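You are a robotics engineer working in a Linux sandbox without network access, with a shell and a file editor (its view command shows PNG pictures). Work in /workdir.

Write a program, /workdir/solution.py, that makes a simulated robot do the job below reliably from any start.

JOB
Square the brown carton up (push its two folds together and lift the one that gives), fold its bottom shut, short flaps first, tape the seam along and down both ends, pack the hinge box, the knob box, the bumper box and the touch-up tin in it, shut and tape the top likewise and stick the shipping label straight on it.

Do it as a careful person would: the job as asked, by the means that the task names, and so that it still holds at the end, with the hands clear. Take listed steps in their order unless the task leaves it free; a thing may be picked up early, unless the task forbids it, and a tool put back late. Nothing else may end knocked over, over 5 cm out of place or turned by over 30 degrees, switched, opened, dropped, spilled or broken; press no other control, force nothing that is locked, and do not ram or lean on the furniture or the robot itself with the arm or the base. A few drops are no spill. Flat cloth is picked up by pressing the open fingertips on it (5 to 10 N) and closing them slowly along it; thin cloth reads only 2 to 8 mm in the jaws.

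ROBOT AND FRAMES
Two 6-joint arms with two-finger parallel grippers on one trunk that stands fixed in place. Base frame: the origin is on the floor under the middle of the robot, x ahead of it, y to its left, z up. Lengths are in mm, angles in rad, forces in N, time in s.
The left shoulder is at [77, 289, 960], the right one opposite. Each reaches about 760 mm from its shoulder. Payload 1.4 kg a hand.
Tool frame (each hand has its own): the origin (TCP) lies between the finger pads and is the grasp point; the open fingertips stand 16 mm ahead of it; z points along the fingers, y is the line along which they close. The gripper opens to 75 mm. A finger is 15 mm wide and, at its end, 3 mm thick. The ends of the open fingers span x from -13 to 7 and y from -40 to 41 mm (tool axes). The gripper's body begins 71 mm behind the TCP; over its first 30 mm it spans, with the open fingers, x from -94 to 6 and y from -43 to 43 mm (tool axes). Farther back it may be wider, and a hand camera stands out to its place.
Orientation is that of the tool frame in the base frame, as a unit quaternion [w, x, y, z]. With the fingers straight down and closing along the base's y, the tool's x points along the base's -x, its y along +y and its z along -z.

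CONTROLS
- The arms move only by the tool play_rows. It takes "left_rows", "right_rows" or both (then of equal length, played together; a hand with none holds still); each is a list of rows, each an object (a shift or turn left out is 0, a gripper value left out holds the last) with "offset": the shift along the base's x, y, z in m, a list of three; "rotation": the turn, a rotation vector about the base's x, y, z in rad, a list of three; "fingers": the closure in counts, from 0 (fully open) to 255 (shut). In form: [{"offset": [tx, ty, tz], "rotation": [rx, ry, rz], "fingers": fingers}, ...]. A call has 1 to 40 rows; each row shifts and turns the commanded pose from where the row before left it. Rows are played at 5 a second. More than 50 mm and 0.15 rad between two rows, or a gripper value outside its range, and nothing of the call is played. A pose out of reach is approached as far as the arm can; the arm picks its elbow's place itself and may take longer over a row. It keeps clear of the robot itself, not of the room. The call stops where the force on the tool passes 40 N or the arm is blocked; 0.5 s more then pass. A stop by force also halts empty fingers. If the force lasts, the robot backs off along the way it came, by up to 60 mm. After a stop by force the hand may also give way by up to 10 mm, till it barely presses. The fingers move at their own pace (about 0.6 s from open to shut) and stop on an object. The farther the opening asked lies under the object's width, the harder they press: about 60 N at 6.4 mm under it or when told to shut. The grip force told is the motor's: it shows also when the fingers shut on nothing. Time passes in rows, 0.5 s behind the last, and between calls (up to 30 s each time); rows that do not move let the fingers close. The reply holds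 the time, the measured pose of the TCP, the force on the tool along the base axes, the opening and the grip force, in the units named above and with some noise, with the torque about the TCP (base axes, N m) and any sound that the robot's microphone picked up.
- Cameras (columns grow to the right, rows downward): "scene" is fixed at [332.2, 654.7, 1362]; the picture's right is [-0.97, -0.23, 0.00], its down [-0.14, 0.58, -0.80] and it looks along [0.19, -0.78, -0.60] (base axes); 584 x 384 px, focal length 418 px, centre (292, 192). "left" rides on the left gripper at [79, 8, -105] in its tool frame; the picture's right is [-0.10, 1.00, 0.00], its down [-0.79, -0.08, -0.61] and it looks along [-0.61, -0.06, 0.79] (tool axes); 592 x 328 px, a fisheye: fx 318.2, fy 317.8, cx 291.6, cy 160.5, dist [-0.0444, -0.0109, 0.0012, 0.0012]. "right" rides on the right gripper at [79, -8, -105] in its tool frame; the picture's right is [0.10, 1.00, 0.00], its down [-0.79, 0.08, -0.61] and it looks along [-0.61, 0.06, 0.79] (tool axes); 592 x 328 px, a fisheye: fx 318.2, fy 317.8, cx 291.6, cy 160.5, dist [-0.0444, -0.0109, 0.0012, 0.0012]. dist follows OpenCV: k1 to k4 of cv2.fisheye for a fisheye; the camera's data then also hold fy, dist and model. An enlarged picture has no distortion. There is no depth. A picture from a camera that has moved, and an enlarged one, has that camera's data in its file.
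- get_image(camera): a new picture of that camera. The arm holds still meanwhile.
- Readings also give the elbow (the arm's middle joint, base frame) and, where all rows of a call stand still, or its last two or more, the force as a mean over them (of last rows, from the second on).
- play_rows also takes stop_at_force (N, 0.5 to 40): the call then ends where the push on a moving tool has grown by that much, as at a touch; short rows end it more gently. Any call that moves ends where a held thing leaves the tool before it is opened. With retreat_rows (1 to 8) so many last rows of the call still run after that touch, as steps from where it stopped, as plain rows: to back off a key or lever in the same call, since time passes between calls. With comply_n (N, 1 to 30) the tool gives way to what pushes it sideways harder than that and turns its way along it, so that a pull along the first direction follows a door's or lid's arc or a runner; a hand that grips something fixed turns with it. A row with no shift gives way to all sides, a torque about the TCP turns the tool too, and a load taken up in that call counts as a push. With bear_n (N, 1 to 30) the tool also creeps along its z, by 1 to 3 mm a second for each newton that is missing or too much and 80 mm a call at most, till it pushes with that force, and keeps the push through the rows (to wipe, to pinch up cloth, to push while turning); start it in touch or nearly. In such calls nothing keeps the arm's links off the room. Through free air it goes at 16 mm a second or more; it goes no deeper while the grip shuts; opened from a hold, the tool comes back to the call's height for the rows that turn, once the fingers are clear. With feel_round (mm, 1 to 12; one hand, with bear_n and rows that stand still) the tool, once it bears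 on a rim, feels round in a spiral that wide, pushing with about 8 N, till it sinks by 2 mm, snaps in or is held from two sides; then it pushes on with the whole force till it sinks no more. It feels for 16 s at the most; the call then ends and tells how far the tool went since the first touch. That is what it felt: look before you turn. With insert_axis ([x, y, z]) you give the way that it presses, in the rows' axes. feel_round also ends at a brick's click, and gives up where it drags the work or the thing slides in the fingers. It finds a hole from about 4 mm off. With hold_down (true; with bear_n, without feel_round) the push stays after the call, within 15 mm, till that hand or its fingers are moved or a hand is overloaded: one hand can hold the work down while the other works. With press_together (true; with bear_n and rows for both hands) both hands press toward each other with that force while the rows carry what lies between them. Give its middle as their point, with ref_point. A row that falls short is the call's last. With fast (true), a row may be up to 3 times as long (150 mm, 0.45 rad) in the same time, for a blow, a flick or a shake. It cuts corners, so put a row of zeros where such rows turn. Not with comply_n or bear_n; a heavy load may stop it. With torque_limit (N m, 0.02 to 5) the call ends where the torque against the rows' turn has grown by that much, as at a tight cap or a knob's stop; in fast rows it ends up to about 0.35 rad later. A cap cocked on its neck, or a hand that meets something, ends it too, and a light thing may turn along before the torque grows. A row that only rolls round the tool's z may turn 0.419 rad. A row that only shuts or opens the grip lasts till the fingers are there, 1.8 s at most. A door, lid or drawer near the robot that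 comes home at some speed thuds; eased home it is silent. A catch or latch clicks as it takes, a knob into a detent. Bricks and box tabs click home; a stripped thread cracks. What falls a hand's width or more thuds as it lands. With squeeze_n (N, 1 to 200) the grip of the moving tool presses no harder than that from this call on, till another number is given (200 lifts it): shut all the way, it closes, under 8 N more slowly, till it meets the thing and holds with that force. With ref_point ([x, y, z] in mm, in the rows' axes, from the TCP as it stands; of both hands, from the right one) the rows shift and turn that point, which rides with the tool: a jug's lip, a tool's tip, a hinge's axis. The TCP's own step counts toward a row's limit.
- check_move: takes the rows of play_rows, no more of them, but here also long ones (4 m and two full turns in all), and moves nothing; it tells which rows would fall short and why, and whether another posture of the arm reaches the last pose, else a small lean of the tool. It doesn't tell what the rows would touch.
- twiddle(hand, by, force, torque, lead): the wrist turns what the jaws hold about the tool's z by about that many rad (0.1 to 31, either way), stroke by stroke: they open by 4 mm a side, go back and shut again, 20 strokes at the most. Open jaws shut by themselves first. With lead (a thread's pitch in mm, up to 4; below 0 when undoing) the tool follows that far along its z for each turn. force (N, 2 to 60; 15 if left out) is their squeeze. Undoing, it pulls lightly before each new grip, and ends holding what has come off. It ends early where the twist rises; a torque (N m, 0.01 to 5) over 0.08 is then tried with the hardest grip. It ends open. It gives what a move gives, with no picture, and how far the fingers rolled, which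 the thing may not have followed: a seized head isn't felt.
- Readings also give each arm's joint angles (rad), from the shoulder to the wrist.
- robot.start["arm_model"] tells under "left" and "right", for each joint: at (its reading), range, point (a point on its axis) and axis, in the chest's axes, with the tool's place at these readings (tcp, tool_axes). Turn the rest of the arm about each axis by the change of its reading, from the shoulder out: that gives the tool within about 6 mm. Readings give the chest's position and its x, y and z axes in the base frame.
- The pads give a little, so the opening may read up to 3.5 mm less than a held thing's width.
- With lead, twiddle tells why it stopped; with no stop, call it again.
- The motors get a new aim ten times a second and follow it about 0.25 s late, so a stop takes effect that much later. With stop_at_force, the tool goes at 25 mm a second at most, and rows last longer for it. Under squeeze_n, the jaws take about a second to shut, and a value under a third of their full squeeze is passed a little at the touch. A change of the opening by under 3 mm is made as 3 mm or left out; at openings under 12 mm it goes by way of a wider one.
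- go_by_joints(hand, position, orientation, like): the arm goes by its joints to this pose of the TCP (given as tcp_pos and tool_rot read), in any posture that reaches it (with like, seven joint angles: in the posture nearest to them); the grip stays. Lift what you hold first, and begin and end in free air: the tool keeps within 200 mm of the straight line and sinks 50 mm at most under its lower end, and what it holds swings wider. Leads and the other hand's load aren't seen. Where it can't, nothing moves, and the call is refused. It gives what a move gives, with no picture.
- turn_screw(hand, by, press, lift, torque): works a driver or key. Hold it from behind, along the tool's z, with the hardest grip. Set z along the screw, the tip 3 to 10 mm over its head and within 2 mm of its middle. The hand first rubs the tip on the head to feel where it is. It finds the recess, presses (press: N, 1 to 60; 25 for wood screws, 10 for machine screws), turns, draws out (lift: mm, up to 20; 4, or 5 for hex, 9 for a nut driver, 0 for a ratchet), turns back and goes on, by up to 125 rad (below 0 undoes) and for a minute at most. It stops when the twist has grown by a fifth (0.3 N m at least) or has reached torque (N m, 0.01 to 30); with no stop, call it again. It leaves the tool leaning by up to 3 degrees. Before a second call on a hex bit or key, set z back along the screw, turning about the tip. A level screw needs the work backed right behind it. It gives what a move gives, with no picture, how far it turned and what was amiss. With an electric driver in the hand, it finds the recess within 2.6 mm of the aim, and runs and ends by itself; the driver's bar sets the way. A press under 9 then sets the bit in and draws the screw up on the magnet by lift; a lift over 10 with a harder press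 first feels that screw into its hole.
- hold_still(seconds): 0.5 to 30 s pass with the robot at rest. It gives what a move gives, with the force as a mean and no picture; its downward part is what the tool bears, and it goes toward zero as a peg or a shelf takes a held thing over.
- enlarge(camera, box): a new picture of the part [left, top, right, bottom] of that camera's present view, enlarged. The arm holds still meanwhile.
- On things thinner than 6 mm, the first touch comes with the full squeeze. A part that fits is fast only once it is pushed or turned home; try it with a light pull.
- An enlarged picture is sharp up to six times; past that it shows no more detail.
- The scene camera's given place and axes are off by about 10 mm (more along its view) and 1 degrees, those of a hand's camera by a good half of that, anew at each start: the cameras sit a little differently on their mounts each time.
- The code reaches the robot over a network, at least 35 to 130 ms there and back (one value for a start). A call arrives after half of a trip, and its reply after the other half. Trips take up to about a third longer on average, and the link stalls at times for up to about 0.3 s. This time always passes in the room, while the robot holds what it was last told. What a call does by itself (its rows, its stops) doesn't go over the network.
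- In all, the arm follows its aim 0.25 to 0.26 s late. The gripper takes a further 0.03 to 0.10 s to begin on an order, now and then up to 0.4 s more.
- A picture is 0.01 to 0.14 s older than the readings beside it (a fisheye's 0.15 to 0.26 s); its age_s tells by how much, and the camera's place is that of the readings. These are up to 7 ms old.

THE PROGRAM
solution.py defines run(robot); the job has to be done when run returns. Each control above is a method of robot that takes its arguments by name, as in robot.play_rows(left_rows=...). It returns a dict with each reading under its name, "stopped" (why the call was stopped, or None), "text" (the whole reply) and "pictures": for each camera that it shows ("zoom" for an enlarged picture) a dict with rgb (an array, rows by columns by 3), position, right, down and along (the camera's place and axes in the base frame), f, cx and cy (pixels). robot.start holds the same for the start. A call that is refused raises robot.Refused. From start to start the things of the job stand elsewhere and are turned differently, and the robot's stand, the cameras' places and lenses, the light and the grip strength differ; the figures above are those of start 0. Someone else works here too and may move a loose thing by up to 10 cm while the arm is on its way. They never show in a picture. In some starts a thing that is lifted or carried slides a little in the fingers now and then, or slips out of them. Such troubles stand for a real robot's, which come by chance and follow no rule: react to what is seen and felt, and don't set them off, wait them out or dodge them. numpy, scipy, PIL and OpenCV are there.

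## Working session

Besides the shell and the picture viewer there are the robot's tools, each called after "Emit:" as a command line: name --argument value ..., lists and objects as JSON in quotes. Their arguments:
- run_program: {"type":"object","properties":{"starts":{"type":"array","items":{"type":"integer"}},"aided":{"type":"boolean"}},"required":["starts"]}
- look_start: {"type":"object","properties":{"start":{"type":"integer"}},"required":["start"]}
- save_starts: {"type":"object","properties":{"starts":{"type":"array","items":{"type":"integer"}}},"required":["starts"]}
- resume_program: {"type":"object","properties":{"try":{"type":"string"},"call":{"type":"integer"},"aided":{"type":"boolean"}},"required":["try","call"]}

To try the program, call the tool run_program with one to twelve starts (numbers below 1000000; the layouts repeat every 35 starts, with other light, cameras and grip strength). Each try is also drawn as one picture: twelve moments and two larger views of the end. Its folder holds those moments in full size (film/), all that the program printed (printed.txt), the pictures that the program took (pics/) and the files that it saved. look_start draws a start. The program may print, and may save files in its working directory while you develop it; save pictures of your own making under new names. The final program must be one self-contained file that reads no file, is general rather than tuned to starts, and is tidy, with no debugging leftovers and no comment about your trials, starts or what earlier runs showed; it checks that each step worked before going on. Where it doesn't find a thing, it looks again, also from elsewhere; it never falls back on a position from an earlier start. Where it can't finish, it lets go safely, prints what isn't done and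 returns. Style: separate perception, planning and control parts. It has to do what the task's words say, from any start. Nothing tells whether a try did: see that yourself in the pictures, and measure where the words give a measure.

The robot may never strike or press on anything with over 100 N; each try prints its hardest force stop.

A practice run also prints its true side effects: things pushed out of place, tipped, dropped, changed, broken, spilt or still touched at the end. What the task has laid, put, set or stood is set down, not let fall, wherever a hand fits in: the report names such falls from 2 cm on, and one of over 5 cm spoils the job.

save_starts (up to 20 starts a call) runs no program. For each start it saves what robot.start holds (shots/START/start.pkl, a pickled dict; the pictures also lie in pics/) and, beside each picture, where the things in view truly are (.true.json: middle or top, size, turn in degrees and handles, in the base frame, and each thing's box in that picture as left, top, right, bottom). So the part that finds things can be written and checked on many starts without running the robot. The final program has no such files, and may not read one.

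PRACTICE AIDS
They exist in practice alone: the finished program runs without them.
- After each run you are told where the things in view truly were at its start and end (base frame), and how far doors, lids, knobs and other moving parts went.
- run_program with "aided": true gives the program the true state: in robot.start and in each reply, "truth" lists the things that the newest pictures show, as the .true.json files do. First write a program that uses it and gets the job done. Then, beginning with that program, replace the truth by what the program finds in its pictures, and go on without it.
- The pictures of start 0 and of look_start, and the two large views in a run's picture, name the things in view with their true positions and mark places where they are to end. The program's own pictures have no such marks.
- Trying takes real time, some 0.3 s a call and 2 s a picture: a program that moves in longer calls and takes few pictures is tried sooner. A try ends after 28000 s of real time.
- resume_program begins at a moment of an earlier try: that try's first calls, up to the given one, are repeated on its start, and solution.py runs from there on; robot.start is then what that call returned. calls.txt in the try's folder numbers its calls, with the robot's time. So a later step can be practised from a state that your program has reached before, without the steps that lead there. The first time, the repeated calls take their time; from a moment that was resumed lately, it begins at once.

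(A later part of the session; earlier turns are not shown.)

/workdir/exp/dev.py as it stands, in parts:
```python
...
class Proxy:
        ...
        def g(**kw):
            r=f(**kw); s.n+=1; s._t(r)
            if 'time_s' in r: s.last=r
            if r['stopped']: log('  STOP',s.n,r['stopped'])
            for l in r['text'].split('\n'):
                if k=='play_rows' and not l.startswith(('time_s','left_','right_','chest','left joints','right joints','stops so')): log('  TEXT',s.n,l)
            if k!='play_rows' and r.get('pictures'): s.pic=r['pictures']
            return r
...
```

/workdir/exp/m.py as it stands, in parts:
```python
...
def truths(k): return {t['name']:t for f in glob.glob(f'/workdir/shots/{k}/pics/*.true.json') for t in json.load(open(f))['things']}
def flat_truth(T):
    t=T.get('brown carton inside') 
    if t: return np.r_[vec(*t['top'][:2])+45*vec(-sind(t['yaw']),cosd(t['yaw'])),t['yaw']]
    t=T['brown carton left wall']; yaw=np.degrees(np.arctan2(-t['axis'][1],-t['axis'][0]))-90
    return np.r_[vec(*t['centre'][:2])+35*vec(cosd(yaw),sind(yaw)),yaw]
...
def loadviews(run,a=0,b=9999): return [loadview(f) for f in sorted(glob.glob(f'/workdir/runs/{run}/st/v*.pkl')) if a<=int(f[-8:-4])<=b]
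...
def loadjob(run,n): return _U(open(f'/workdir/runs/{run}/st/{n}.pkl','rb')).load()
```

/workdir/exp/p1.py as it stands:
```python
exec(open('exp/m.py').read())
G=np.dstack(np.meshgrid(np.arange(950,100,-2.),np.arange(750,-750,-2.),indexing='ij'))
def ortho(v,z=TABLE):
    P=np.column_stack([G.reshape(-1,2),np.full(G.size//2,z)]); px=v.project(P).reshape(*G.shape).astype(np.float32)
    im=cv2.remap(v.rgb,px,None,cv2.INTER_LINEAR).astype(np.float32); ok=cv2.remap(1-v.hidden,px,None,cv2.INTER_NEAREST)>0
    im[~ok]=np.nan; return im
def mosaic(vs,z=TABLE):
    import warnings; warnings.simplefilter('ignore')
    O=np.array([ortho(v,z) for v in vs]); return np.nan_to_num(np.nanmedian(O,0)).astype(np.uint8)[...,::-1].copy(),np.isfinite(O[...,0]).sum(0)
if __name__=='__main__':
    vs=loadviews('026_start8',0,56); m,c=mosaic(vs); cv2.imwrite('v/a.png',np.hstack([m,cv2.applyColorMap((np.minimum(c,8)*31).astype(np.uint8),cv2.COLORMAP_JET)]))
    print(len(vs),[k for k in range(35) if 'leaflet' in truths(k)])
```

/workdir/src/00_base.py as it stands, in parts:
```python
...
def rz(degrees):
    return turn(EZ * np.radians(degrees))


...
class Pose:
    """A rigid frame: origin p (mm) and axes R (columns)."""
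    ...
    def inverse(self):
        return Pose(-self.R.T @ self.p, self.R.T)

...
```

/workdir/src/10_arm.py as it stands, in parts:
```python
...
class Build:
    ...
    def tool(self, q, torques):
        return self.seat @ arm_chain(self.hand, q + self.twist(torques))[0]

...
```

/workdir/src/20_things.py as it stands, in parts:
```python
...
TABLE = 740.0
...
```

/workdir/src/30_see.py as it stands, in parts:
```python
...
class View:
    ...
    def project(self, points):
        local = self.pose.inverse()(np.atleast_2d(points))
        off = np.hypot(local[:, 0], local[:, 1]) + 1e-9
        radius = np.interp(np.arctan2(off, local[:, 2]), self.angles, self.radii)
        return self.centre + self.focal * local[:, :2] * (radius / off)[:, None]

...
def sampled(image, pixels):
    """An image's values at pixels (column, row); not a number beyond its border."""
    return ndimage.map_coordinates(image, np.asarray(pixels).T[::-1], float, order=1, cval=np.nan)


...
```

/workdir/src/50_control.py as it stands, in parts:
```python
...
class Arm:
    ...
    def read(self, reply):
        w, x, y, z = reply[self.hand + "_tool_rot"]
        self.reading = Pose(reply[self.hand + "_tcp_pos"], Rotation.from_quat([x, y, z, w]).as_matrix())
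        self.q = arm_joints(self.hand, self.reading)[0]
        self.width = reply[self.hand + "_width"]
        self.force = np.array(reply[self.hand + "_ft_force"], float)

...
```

```bash
cd /workdir && cat exp/dev.py && cat exp/e40.py && ls runs | tail -30 && cat dry.py | head -60
```

```text
# ---- development harness
import pickle, time, json, os, traceback
np.set_printoptions(linewidth=250,suppress=True,precision=1)
DRY=False
class Proxy:
    def __init__(s,robot,n0=0): s._r=robot; s.n=n0; s.start=robot.start; s.Refused=robot.Refused; s.last=robot.start; s.T={}; s._t(robot.start)
    def _t(s,r):
        s.now={t['name'].replace('brown carton ',''):t for t in r.get('truth',[])}; s.T.update(s.now)
    def __getattr__(s,k):
        f=getattr(s._r,k)
        def g(**kw):
            r=f(**kw); s.n+=1; s._t(r)
            if 'time_s' in r: s.last=r
            if r['stopped']: log('  STOP',s.n,r['stopped'])
            for l in r['text'].split('\n'):
                if k=='play_rows' and not l.startswith(('time_s','left_','right_','chest','left joints','right joints','stops so')): log('  TEXT',s.n,l)
            if k!='play_rows' and r.get('pictures'): s.pic=r['pictures']
            return r
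        return g
_lf=[]; _S={}
def log(*a):
    if not _lf: _lf.append(open('log.txt','w'))
    print(*a,file=_lf[0],flush=True)
def abbr(n): return ''.join(w[0] for w in n.split()).upper()
def tline(T):
    c=T.get('brown carton')
    return ' '.join(f"{abbr(n)}={t['now']:.0f}" for n,t in sorted(T.items(),key=lambda x:x[0].split()[::-1]) if 'now' in t)+(f" C={c['centre']} yaw {c['yaw']} tilt {c['tilt']}" if c else '')
def TL(tag=''): log(f"  T#{_S['robot'].n}",tag,tline(_S['robot'].now))
class _P(pickle.Pickler):
    def persistent_id(s,o): return 'robot' if type(o) is Proxy else None
class _U(pickle.Unpickler):
    def persistent_load(s,i): return _S['robot']
    def find_class(s,m,n): return globals()[n] if n in globals() and not m.startswith(('numpy','scipy')) else super().find_class(m,n)
def save(tag=None):
    r=_S['robot']
    with open(f'st/{r.n}.pkl','wb') as f: _P(f).dump((_S['job'],r.T))
    if tag: log(f"== {tag} at call {r.n} t{r.last['time_s']}")
_play=Hands.play
def play(self,aims,options):
    ok=_play(self,aims,options); r=self.robot
    for h in aims:
        a=self[h]; log(f"#{r.n} t{r.last['time_s']} {h[0]} aim",a.aim.pose(a.contact),'err',a.pose(a.contact)-a.aim.pose(a.contact),np.degrees(turn_vector(a.pose.R@a.aim.pose.R.T)),'P',a.push,'w',a.width)
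    save(); return ok
Hands.play=play
_look=Eyes.look
def look(self,*a,**k):
    v=_look(self,*a,**k); r=self.robot; p=dict(r.pic.get('zoom') if v.camera not in r.pic else r.pic[v.camera]); p['rgb']=cv2.imencode('.png',p['rgb'])[1]
    pickle.dump((p,v.camera,v.pose.p,v.pose.R,v.posture,cv2.imencode('.png',v.hidden)[1],r.now),open(f'st/v{r.n:04d}.pkl','wb')); v.n=r.n; save(); return v
Eyes.look=look
def snap(cam='scene',tag=''):
    robot=_S['robot']; r=robot.get_image(camera=cam); TL(tag)
    cv2.imwrite(f'st/{robot.n:03d}_{cam}_{tag}.png',r['pictures'][cam]['rgb'][...,::-1]); return robot.now
def zoomat(P,rad=200,tag=''):
    robot=_S['robot']; pic=robot.start['pictures']['scene']
    d=np.array(P,float)-pic['position']; z=d@pic['along']; u,v=pic['cx']+pic['f']*(d@pic['right'])/z,pic['cy']+pic['f']*(d@pic['down'])/z; s=rad*pic['f']/z
    r=robot.enlarge(camera='scene',box=[int(max(0,u-s*1.52)),int(max(0,v-s)),int(min(584,u+s*1.52)),int(min(384,v+s))]); TL(tag)
    cv2.imwrite(f'st/{robot.n:03d}_z_{tag}.png',r['pictures']['zoom']['rgb'][...,::-1]); return robot.now
def setup(robot):
    import sys,types
    if __name__ not in sys.modules or not hasattr(sys.modules[__name__],'Arm'):
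        m=sys.modules.setdefault(__name__,types.ModuleType(__name__)); m.__dict__.update({k:v for k,v in globals().items() if isinstance(v,type)})
    os.makedirs('st',exist_ok=True)
    robot=_S['robot']=Proxy(robot,RESUME[1] if RESUME else 0); job=Job(robot)
    if RESUME:
        n=RESUME[1]
        while not os.path.exists(f'/workdir/runs/{RESUME[0]}/st/{n}.pkl'): n-=1; assert n>0
        old,T=_U(open(f'/workdir/runs/{RESUME[0]}/st/{n}.pkl','rb')).load(); robot.T={**T,**robot.T}
        for o,w in [(old,job),(old.eyes,job.eyes),(old.hands,job.hands)]+[(old.hands[h],job.hands[h]) for h in SIDE]:
            for k,v in w.__dict__.items(): o.__dict__.setdefault(k,v)
        job=old
        robot.start['pictures']['scene']=pickle.load(open(f'/workdir/runs/{RESUME[0]}/st/scene.pkl','rb'))
    pickle.dump(robot.start['pictures']['scene'],open('st/scene.pkl','wb')); _S['job']=job
    return robot,job
def run(robot):
    robot,job=setup(robot)
    try: main(robot,job,job.hands)
    except Exception: log('ERROR',traceback.format_exc()[-700:]); DRY and print(traceback.format_exc()[-700:])
def handzoom(hand,P,rad,tag=''):
    robot=_S['robot']; v=_S['job'].eyes.look(hand); u,w=v.project(P)[0]; s=rad*318/np.linalg.norm(np.array(P)-v.pose.p); rgb=v.rgb
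    box=[int(max(0,u-s*1.5)),int(max(0,w-s)),int(min(592,u+s*1.5)),int(min(328,w+s))]
    if box[2]-box[0]>20 and box[3]-box[1]>20: rgb=robot.enlarge(camera=hand,box=box)['pictures']['zoom']['rgb']
    cv2.imwrite(f'st/{robot.n:03d}_{hand}z_{tag}.png',rgb[...,::-1])
def gl():
    t=_S['robot'].now.get('red tape gun')
    if t: log('   gun',t['centre'],t['yaw'],t['tilt'],t['handles'])
def gauge():
    job=_S['job']
    if not hasattr(job,'gauge'): job.gauge=Pose((419.85,163.57,0),rz(-88.84))@Pose((425,155,0),rz(-90)).inverse()
    return job.gauge
def true_carton(look=True):
    """frame with +z toward the designated bottom"""
    r=_S['robot']
    if look and not DRY: r.get_image(camera='scene')
    T=r.T if DRY else r.now; th=next((T[n]['now'] for n in ('left wall','right wall') if n in T),None) or 180-T['back wall']['now']
    P=carton_panels(Pose(),th); a=[];b=[]
    for i,n in enumerate(('front','right','back','left')):
        w='brown carton' if i==0 else n+' wall'
        if w in T: a.append(P[i][0].p); b.append(T[w]['centre'])
        for e,s in (('bottom',1),('top',-1)):
            if f'{n} {e} flap' in T and not DRY: a.append(P[i][0].p+s*EZ*P[i][1][2]/2); b.append(T[f'{n} {e} flap']['pivot'])
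    a=np.array(a); b=np.array(b); R=Rotation.align_vectors(b-b.mean(0),a-a.mean(0))[0].as_matrix()
    C=gauge()@Pose(b.mean(0)-R@a.mean(0),R); log('  C',C.p,'x',C.R[:,0]*100,'z',C.R[:,2]*100,tline(T)); return C
ROL=vec(141,-50,0)
def gun_at(P,d,psi):
    gx=-(cosd(psi)*d+sind(psi)*EZ); gy=-sind(psi)*d+cosd(psi)*EZ
    R=np.column_stack([gx,gy,np.cross(gx,gy)]); return Pose(P-R@ROL,R)
def true_gun():
    r=_S['robot']; r.get_image(camera='scene'); t=r.T['red tape gun']; gl(); return gauge()@Pose(t['centre'],rz(t['yaw']))
def main(robot,job,H):
    survey(job); save('survey')
046_start8
047_start8
048_start8
049_start8
050_start8
051_start8
052_start8
053_start8
054_start8
055_start8
056_start8
057_start8
058_start8
059_start8
060_start8
061_start8
062_start8
063_start8
064_start8
065_start8
066_start12
066_start14
066_start17
066_start22
066_start24
066_start26
066_start28
066_start29
066_start30
066_start4
#!/usr/bin/env python3
"""Kinematic dry run of solution.py against a fake robot."""
import os,sys,pickle,runpy,re,glob,shutil,numpy as np
from scipy.spatial.transform import Rotation as Ro
shutil.rmtree('/tmp/dry',ignore_errors=True); os.makedirs('/tmp/dry'); os.chdir('/tmp/dry')
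G=runpy.run_path('/workdir/solution.py'); G=G['run'].__globals__; S=G['_S']
class Fake:
    class Refused(Exception): pass
    def __init__(s):
        s.start=pickle.load(open('/workdir/shots/8/start.pkl','rb')); s.start['text']=''; s.start['stopped']=None; import json; s.rows=0
        if not G['RESUME']: s.start['truth']=sum([json.load(open(f))['things'] for f in glob.glob('/workdir/shots/8/pics/*.true.json')],[])
    def __getattr__(s,k):
        def f(**kw):
            r=dict(s.start); r['pictures']=dict(r['pictures'],zoom=r['pictures']['scene'])
            s.rows+=max(len(kw.get('left_rows',[])),len(kw.get('right_rows',[])))
            for h,a in S['job'].hands.arms.items():
                q=a.build.joints(a.aim.pose)[0]; p=G['arm_chain'](h,q-a.build.twist(G['weight_torques'](h,q)))[0]
                r[h+'_tcp_pos']=p.p; r[h+'_tool_rot']=np.roll(Ro.from_matrix(p.R).as_quat(),1); r[h+'_width']=a.width if a.aim.fingers is None else a.aim.fingers
                if kw.get('squeeze_n')==35 and h=='right' or a.held: r[h+'_width']=a.opening-21.5 if h=='right' else 21
            return r
        return f
G['DRY']=True; worst={}
def j(self,pose):
    q,m=self.build.joints(pose); k=(S['robot'].n+1,self.hand)
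    if m<0.08 and m<worst.get(k,(9,))[0]: worst[k]=(m,q,pose.p)
    return q
G['Arm'].joints_for=j
gaps={}
cf=G['Arm'].command_for
def c(self,aim):
    r=cf(self,aim); H=S['job'].hands
    sp=[G['placed'](a.build.seat,G['arm_spheres'](a.hand,a.build.joints(a.aim.pose)[0],a.width,a.held)) for a in H.arms.values()]
    g=G['arm_gap'](*sp); k=S['robot'].n+1
    if g<10: gaps[k]=min(g,gaps.get(k,99))
    def segs(a):
        t,P,_=G['arm_chain'](a.hand,G['arm_joints'](a.hand,r if a is self else a.command)[0]); return [np.linspace(a,b,12) for a,b in ((P[1],P[2]),(P[2],P[3]),(P[3],P[4]),(P[4],t.p))]
    A,B=map(segs,H.arms.values()); g=min(G['cdist'](x[3],y[i]).min()-m for x,y in ((A,B),(B,A)) for i,m in ((0,100),(1,85),(2,85)))
    if g<15: guard[k]=min(round(g),guard.get(k,99))
    return r
guard={}
G['Arm'].command_for=c
f=Fake(); G['run'](f)
for k,(m,q,p) in worst.items(): print('TIGHT',k,round(m,2),' '.join('%.2f'%x for x in q),p.round())
os.system('grep LEAN log.txt | cut -c1-150')
print('GAPS',{k:round(g) for k,g in gaps.items()},'GUARD',guard)
print('dry ok, rows',f.rows)
```

```bash
cd /workdir && cat >> exp/m.py <<'E'
def surveyed(k):
    run=f'066_start{k}'; job,T=loadjob(run,72); vs=loadviews(run,0,72)
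    for v in vs:
        if v.posture is not None:
            b=job.hands[v.camera].build; v.pose=b.tool(*v.posture)@b.mount
    return job,vs,T
KS=[4,12,14,17,22,24,26,28,29,30]
E
cat > exp/p3.py <<'E'
exec(open('exp/p1.py').read().split("if __name__")[0])
job,vs,T=surveyed(int(sys.argv[1]))
print([(v.n,v.camera) for v in vs]); 
for n,t in T.items(): print(n,{k:v for k,v in t.items() if k not in('name','box')})
m,c=mosaic(vs[:-1]); cv2.imwrite('v/a.png',np.hstack([m,cv2.resize(vs[-1].rgb[...,::-1],(646,425))]))
E
python3 exp/p3.py 26
```

```text
[(4, 'left'), (7, 'left'), (10, 'left'), (13, 'left'), (16, 'left'), (19, 'left'), (22, 'left'), (25, 'left'), (28, 'left'), (32, 'left'), (35, 'left'), (38, 'right'), (41, 'right'), (44, 'right'), (47, 'right'), (50, 'right'), (53, 'right'), (56, 'right'), (59, 'right'), (62, 'right'), (65, 'right'), (68, 'right'), (71, 'right'), (72, 'scene')]
hinge box {'centre': [475.0, -230.0, 762.0], 'size': [85.0, 52.0, 45.0], 'yaw': 84.0, 'tilt': 0, 'foot_top_z': [740.0, 785.0]}
inside {'top': [295.0, 49.0, 828.0], 'size': [228.0, 158.0], 'yaw': -100.0}
knob box {'centre': [270.0, -336.0, 765.0], 'size': [75.0, 52.0, 50.0], 'yaw': -23.0, 'tilt': 0, 'foot_top_z': [740.0, 790.0]}
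bumper box {'centre': [269.0, -457.0, 754.0], 'size': [70.0, 45.0, 28.0], 'yaw': 55.0, 'tilt': 0, 'foot_top_z': [740.0, 768.0]}
touch-up tin {'centre': [589.0, -216.0, 758.0], 'size': [54.0, 54.0, 36.0], 'yaw': -132.0, 'tilt': 0, 'foot_top_z': [740.0, 776.0]}
shipping label {'centre': [481.0, -411.0, 815.0], 'size': [76.0, 114.0, 0.0], 'yaw': -62.0, 'tilt': 0, 'foot_top_z': [814.0, 816.0]}
front bottom flap {'centre': [246.0, 57.0, 742.0], 'handles': [[219.0, 102.0, 742.0]], 'moves': 'turns', 'axis': [0.18, 0.98, 0.0], 'pivot': [289.0, 50.0, 742.0], 'now': 0.0, 'shut_open': [90.0, 0.0]}
left bottom flap {'centre': [256.0, 91.0, 749.0], 'handles': [[217.0, 71.0, 750.0]], 'moves': 'turns', 'axis': [-0.18, -0.98, 0.03], 'pivot': [299.0, 84.0, 749.0], 'now': 0.0, 'shut_open': [90.0, 0.0]}
left wall {'centre': [345.0, 75.0, 749.0], 'moves': 'turns', 'axis': [-0.98, 0.18, 0.0], 'pivot': [330.0, -9.0, 750.0], 'now': 2.0, 'shut_open': [90.0, 0.0]}
back bottom flap {'centre': [216.0, -110.0, 752.0], 'handles': [[174.0, -142.0, 752.0]], 'moves': 'turns', 'axis': [-0.18, -0.98, 0.0], 'pivot': [258.0, -117.0, 752.0], 'now': 0.0, 'shut_open': [90.0, 0.0]}
back wall {'centre': [308.0, -127.0, 752.0], 'moves': 'turns', 'axis': [-0.98, 0.18, 0.0], 'pivot': [286.0, -245.0, 750.0], 'now': 178.0, 'shut_open': [90.0, 0.0]}
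right top flap {'centre': [390.0, -177.0, 745.0], 'handles': [[424.0, -184.0, 745.0]], 'moves': 'turns', 'axis': [-0.18, -0.98, 0.03], 'pivot': [348.0, -170.0, 745.0], 'now': -0.0, 'shut_open': [90.0, 0.0]}
right wall {'centre': [302.0, -161.0, 745.0], 'moves': 'turns', 'axis': [-0.98, 0.18, 0.0], 'pivot': [317.0, -77.0, 743.0], 'now': 2.0, 'shut_open': [90.0, 0.0]}
label feeder {'centre': [503.0, -399.0, 777.0], 'size': [120.0, 118.0, 75.0], 'yaw': -62.0, 'tilt': 0, 'foot_top_z': [740.0, 815.0]}
front top flap {'centre': [431.0, 24.0, 742.0], 'handles': [[465.0, 17.0, 742.0]], 'moves': 'turns', 'axis': [-0.18, -0.98, 0.0], 'pivot': [388.0, 31.0, 742.0], 'now': 0.0, 'shut_open': [90.0, 0.0]}
right bottom flap {'centre': [213.0, -145.0, 745.0], 'handles': [[184.0, -112.0, 744.0]], 'moves': 'turns', 'axis': [0.18, 0.98, -0.03], 'pivot': [256.0, -153.0, 745.0], 'now': -0.0, 'shut_open': [90.0, 0.0]}
left top flap {'centre': [433.0, 59.0, 749.0], 'handles': [[468.0, 53.0, 749.0]], 'moves': 'turns', 'axis': [0.18, 0.98, -0.03], 'pivot': [391.0, 67.0, 749.0], 'now': 0.0, 'shut_open': [90.0, 0.0]}
back top flap {'centre': [400.0, -143.0, 752.0], 'handles': [[435.0, -150.0, 752.0]], 'moves': 'turns', 'axis': [0.18, 0.98, 0.0], 'pivot': [358.0, -136.0, 752.0], 'now': 0.0, 'shut_open': [90.0, 0.0]}
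red tape gun {'centre': [378.0, 322.0, 769.0], 'size': [307.0, 125.0, 58.0], 'yaw': 1.0, 'tilt': 0, 'foot_top_z': [740.0, 798.0], 'handles': [[285.0, 304.0, 769.0]]}
brown carton {'centre': [339.0, 41.0, 742.0], 'size': [240.0, 101.0, 4.0], 'yaw': -100.0, 'tilt': 0, 'foot_top_z': [740.0, 743.0]}
green profile block {'centre': [320.0, -550.0, 761.0], 'size': [22.0, 80.0, 42.0], 'yaw': -90.0, 'tilt': 0, 'foot_top_z': [740.0, 782.0]}
yellow profile block {'centre': [440.0, -550.0, 761.0], 'size': [22.0, 80.0, 42.0], 'yaw': -90.0, 'tilt': 0, 'foot_top_z': [740.0, 782.0]}
orange profile block {'centre': [270.0, -608.0, 761.0], 'size': [22.0, 80.0, 42.0], 'yaw': -90.0, 'tilt': 0, 'foot_top_z': [740.0, 782.0]}
leaflet {'centre': [684.0, 100.0, 873.0], 'size': [420.0, 193.0, 265.0], 'yaw': -88.0, 'tilt': 0, 'foot_top_z': [740.0, 1005.0]}
red profile block {'centre': [380.0, -608.0, 761.0], 'size': [22.0, 80.0, 42.0], 'yaw': -90.0, 'tilt': 0, 'foot_top_z': [740.0, 782.0]}
purple profile block {'centre': [490.0, -608.0, 761.0], 'size': [22.0, 80.0, 42.0], 'yaw': -90.0, 'tilt': 0, 'foot_top_z': [740.0, 782.0]}
```

View /workdir/v/a.png

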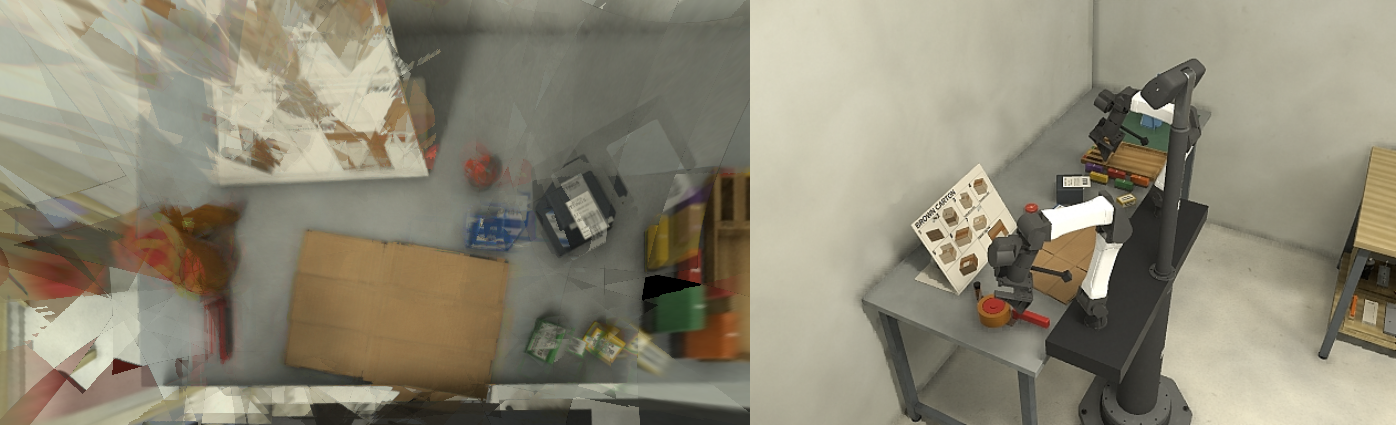

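```bash
cd /workdir && cat > exp/p4.py <<'E'
exec(open('exp/m.py').read())
L={}
for k in KS:
    job,T=loadjob(f'066_start{k}',72); L[k]=T
for k in range(35):
    T={**truths(k),**L.get(k,{})}
    o=T.get('orange profile block'); l=T.get('leaflet'); g=T.get('red tape gun'); f=flat_truth(truths(k))
    print(k,'edge',o and o['centre'][0]-95,'y0',o and o['centre'][1],'leaf',l and (l['centre'][:2],l['yaw'],l['size']),'gun',g and (g['centre'][:2],g['yaw']),'flat',f.round(), [n for n in T if not any(w in n for w in ('flap','wall','block','box','tin','label','gun','carton','leaflet','inside'))])
E
python3 exp/p4.py
```

```text
0 edge 275.0 y0 -558.0 leaf None gun None flat [475. 155. -90.] []
1 edge None y0 None leaf None gun None flat [414. 207. -80.] []
2 edge None y0 None leaf None gun None flat [ 406.  230. -100.] []
3 edge 225.0 y0 -558.0 leaf None gun None flat [ 465.  141. -103.] []
4 edge 225.0 y0 -458.0 leaf None gun ([466.0, 502.0], 5.0) flat [436. 285. -91.] ['wooden kit tray']
5 edge 275.0 y0 -508.0 leaf None gun None flat [ 496.  195. -106.] []
6 edge 325.0 y0 -508.0 leaf None gun None flat [525. 205. -90.] []
7 edge 225.0 y0 -508.0 leaf None gun None flat [ 421.  194. -104.] []
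8 edge None y0 None leaf None gun ([444.0, 402.0], 5.0) flat [425. 155. -90.] []
9 edge 275.0 y0 -508.0 leaf None gun None flat [413. 203. -86.] []
10 edge 275.0 y0 -508.0 leaf None gun None flat [420. 219. -75.] []
11 edge 225.0 y0 -508.0 leaf None gun None flat [425. 205. -90.] []
12 edge 175.0 y0 -508.0 leaf ([759.0, 120.0], -90.0, [420.0, 193.0, 265.0]) gun ([394.0, 452.0], 5.0) flat [375. 205. -90.] ['wooden kit tray']
13 edge 225.0 y0 -508.0 leaf None gun None flat [435. 148. -81.] []
14 edge 325.0 y0 -608.0 leaf None gun ([544.0, 352.0], 5.0) flat [525. 105. -90.] []
15 edge None y0 None leaf None gun None flat [ 444.   98. -117.] []
16 edge 225.0 y0 -508.0 leaf None gun None flat [425. 205. -90.] []
17 edge 275.0 y0 -508.0 leaf None gun ([567.0, 451.0], 12.0) flat [457. 155. -89.] ['wooden kit tray']
18 edge 325.0 y0 -458.0 leaf None gun None flat [505. 252. -95.] []
19 edge 225.0 y0 -558.0 leaf None gun None flat [486. 171. -83.] []
20 edge None y0 None leaf None gun ([468.0, 454.0], 12.0) flat [372. 198. -80.] []
21 edge 275.0 y0 -408.0 leaf None gun None flat [435. 286. -12.] ['wooden kit tray']
22 edge 325.0 y0 -458.0 leaf None gun ([609.0, 521.0], 7.0) flat [496. 302. -92.] ['wooden kit tray']
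23 edge 225.0 y0 -558.0 leaf None gun None flat [425. 155. -90.] []
24 edge 325.0 y0 -408.0 leaf None gun ([510.0, 574.0], 6.0) flat [ 508.  333. -101.] ['wooden kit tray']
25 edge 175.0 y0 -508.0 leaf None gun None flat [ 443.  196. -102.] []
26 edge 175.0 y0 -608.0 leaf ([684.0, 100.0], -88.0, [420.0, 193.0, 265.0]) gun ([378.0, 322.0], 1.0) flat [ 339.   41. -100.] []
27 edge 275.0 y0 -508.0 leaf None gun None flat [415. 209. -62.] []
28 edge 375.0 y0 -558.0 leaf None gun ([688.0, 427.0], 5.0) flat [503. 199. -72.] []
29 edge 175.0 y0 -608.0 leaf ([744.0, -10.0], -89.0, [420.0, 193.0, 265.0]) gun ([386.0, 358.0], 3.0) flat [333.  79.   5.] []
30 edge 175.0 y0 -608.0 leaf ([755.0, -15.0], -89.0, [420.0, 193.0, 265.0]) gun ([398.0, 342.0], 5.0) flat [305.  66. -73.] []
31 edge 275.0 y0 -458.0 leaf None gun None flat [ 504.  267. -106.] []
32 edge 275.0 y0 -508.0 leaf None gun None flat [456. 199. -86.] []
33 edge 275.0 y0 -508.0 leaf None gun None flat [ 477.  172. -113.] []
34 edge None y0 None leaf None gun None flat [425. 155. -90.] []
```

```bash
cd /workdir && cat > exp/p5.py <<'E'
exec(open('exp/m.py').read())
def grid(ims,cols,s=1):
    ims=[cv2.resize(i,(592,328)) if i.shape[:2]!=ims[0].shape[:2] else i for i in ims]
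    while len(ims)%cols: ims.append(0*ims[0])
    g=np.vstack([np.hstack(ims[i:i+cols]) for i in range(0,len(ims),cols)]); cv2.imwrite('v/a.png',cv2.resize(g,None,fx=s,fy=s,interpolation=cv2.INTER_AREA)[...,::-1])
if __name__=='__main__':
    job,vs,T=surveyed(int(sys.argv[1])); grid([v.rgb for v in vs],4,0.7)
E
sed -n '2,5p' exp/p5.py >> exp/m.py; python3 exp/p5.py 12
```

```text
(no output)
```

View /workdir/v/a.png

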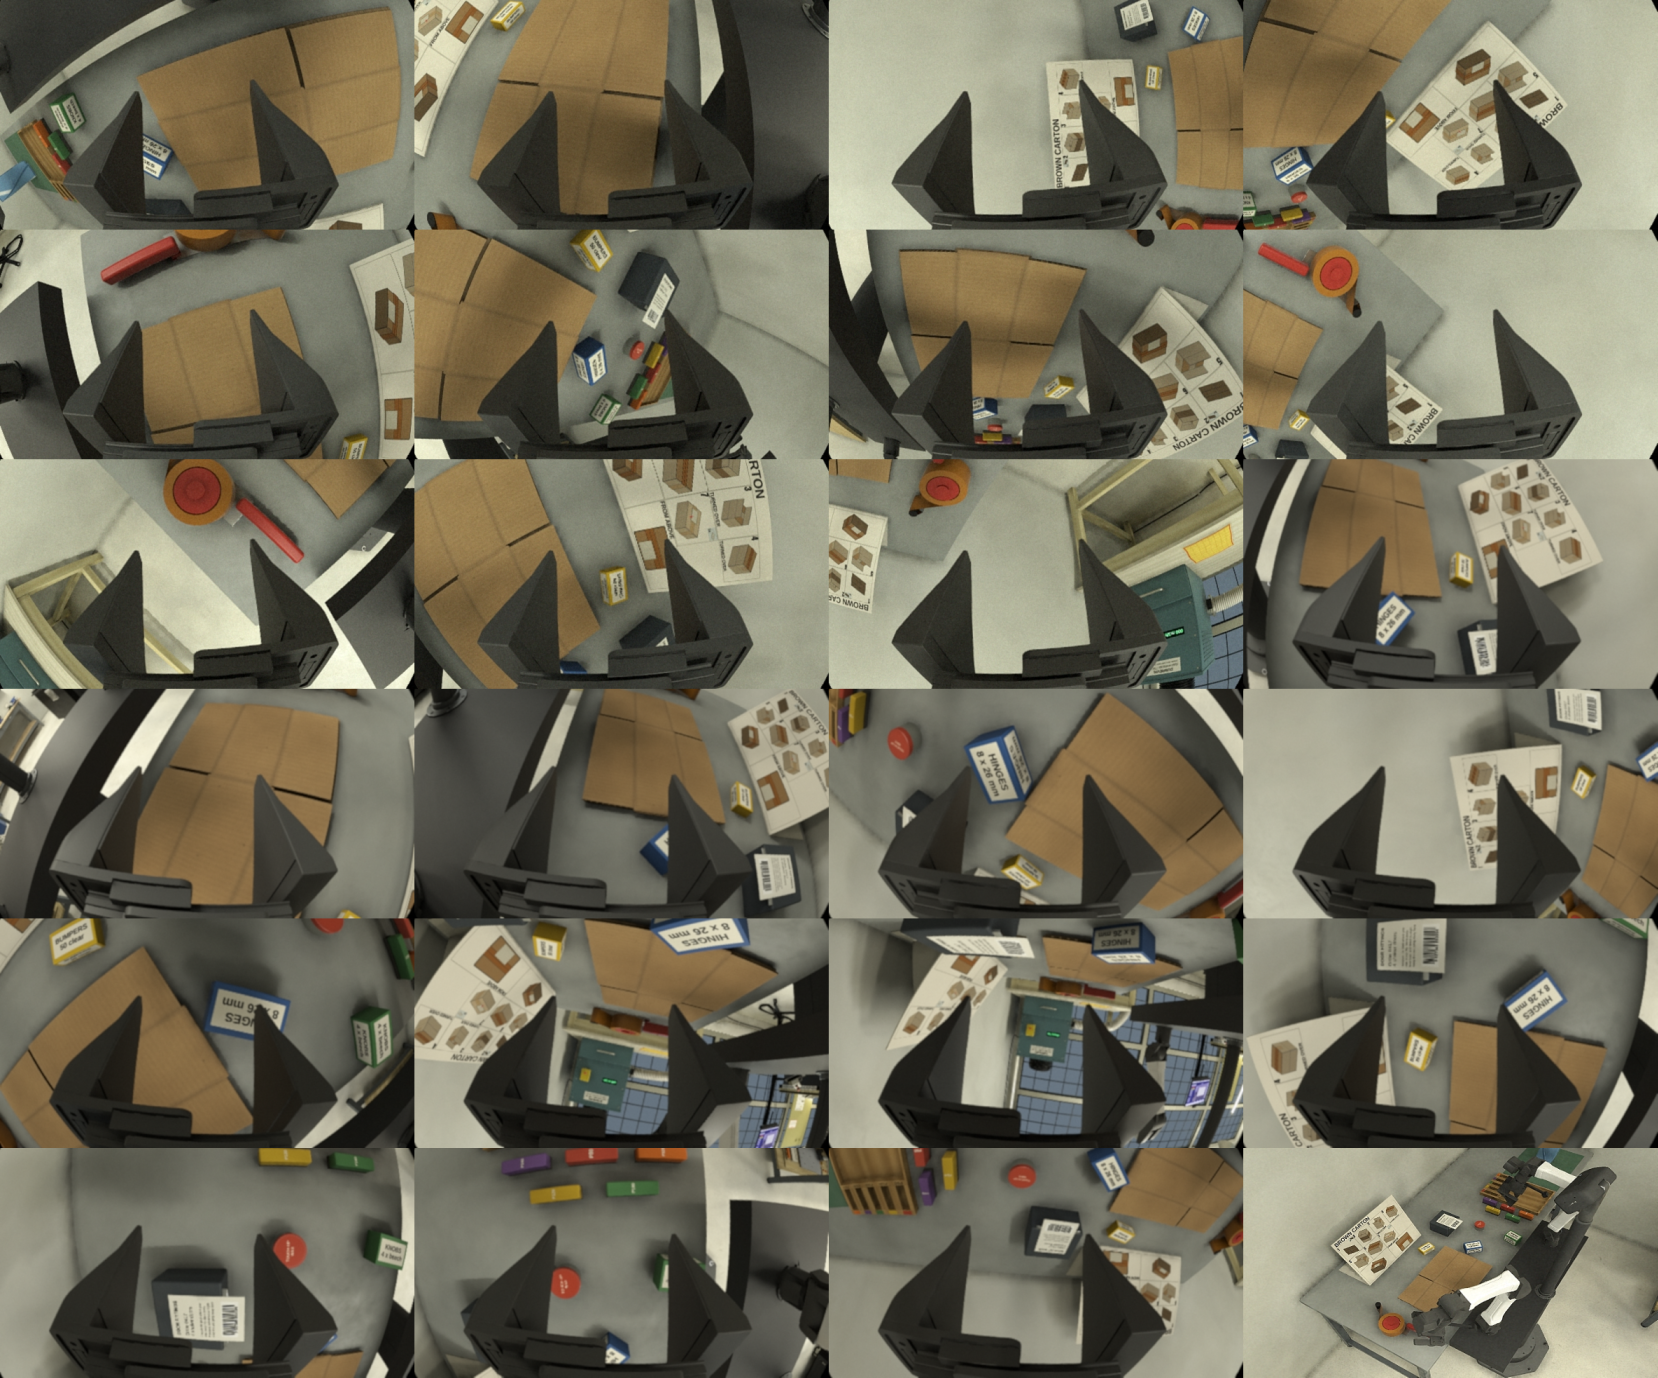

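```bash
cd /workdir && cat >> exp/m.py <<'E'
def gauge_of(job,k):
    f=flat_truth(truths(k)); return Pose((*job.place[:2],0),rz(job.place[2]))@Pose((*f[:2],0),rz(f[2])).inverse()
def tp(T,n,g): t=T[n]; return g@Pose(t['centre'],rz(t['yaw']))
E
cat > exp/p6.py <<'E'
exec(open('exp/m.py').read())
for k in KS:
    job,vs,T=surveyed(k); g=gauge_of(job,k); L=tp(T,'shipping label',g); F=tp(T,'label feeder',g)
    out=[]
    for cam in ('left','right','scene'):
        tb=[];lb=[];fd=[]
        for v in vs:
            if v.camera!=cam: continue
            P=np.array([(x,y,TABLE) for x in range(390,680,20) for y in range(-400,400,20)]); px=v.project(P)
            ok=(sampled(v.depth,px)<0.1)&(sampled(v.hidden,px)==0)
            if ok.sum()>30: tb.append(np.median(sampled(v.colour[...,1],px)[ok]))
            px=v.project(L([(x,y,0) for x in range(-30,31,6) for y in range(-50,51,6)])); ok=sampled(v.hidden,px)==0
            if ok.sum()>100: lb.append(np.percentile(sampled(v.colour[...,1],px)[ok],80))
            px=v.project(F([(x,y,37) for x in (-50,50) for y in range(-40,41,6)])); ok=sampled(v.hidden,px)==0
            if ok.sum()>10: fd.append(np.median(sampled(v.colour[...,1],px)[ok]))
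        out.append(' '.join(f'{min(a):.0f}-{np.median(a):.0f}-{max(a):.0f}' if a else '-' for a in (tb,lb,fd)))
    print(k,' | '.join(out), g.p.round(),round(g.yaw,1))
E
python3 exp/p6.py
```

```text
4 102-115-126 167-183-199 50-53-56 | 90-110-119 176-184-192 46-56-72 | 119-119-119 203-203-203 69-69-69 [4. 0. 0.] -0.3
12 111-128-147 204-208-213 59-66-71 | 110-125-132 162-201-220 57-63-78 | 129-129-129 214-214-214 139-139-139 [11.  1.  0.] -0.7
14 115-125-140 216-216-216 62-83-105 | 93-103-126 169-175-180 50-56-69 | 109-109-109 191-191-191 114-114-114 [-7. -0.  0.] -0.6
17 95-125-141 183-191-198 53-62-71 | 107-123-133 181-205-206 56-61-82 | 121-121-121 196-196-196 63-63-63 [ 0. -1.  0.] 0.4
22 86-99-117 156-163-169 48-49-50 | 110-125-133 197-204-216 61-65-75 | 124-124-124 209-209-209 67-67-67 [-0.  2.  0.] -0.4
24 112-147-165 212-212-212 67-78-78 | 113-136-153 209-215-226 62-74-81 | 133-133-133 213-213-213 122-122-122 [-4.  1.  0.] 0.1
26 112-145-161 - - | 108-136-142 170-189-206 46-62-90 | 134-134-134 203-203-203 122-122-122 [-2.  1.  0.] 0.3
28 134-152-169 220-223-225 67-76-86 | 118-136-150 204-209-216 64-66-141 | 153-153-153 245-245-245 82-82-82 [5. 1. 0.] -0.6
29 114-129-147 - - | 97-118-148 191-204-212 57-61-65 | 116-116-116 204-204-204 100-100-100 [-9. -0.  0.] -0.3
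30 117-126-140 - - | 118-127-146 184-185-194 52-57-65 | - - - [-3.  2.  0.] 0.8
```

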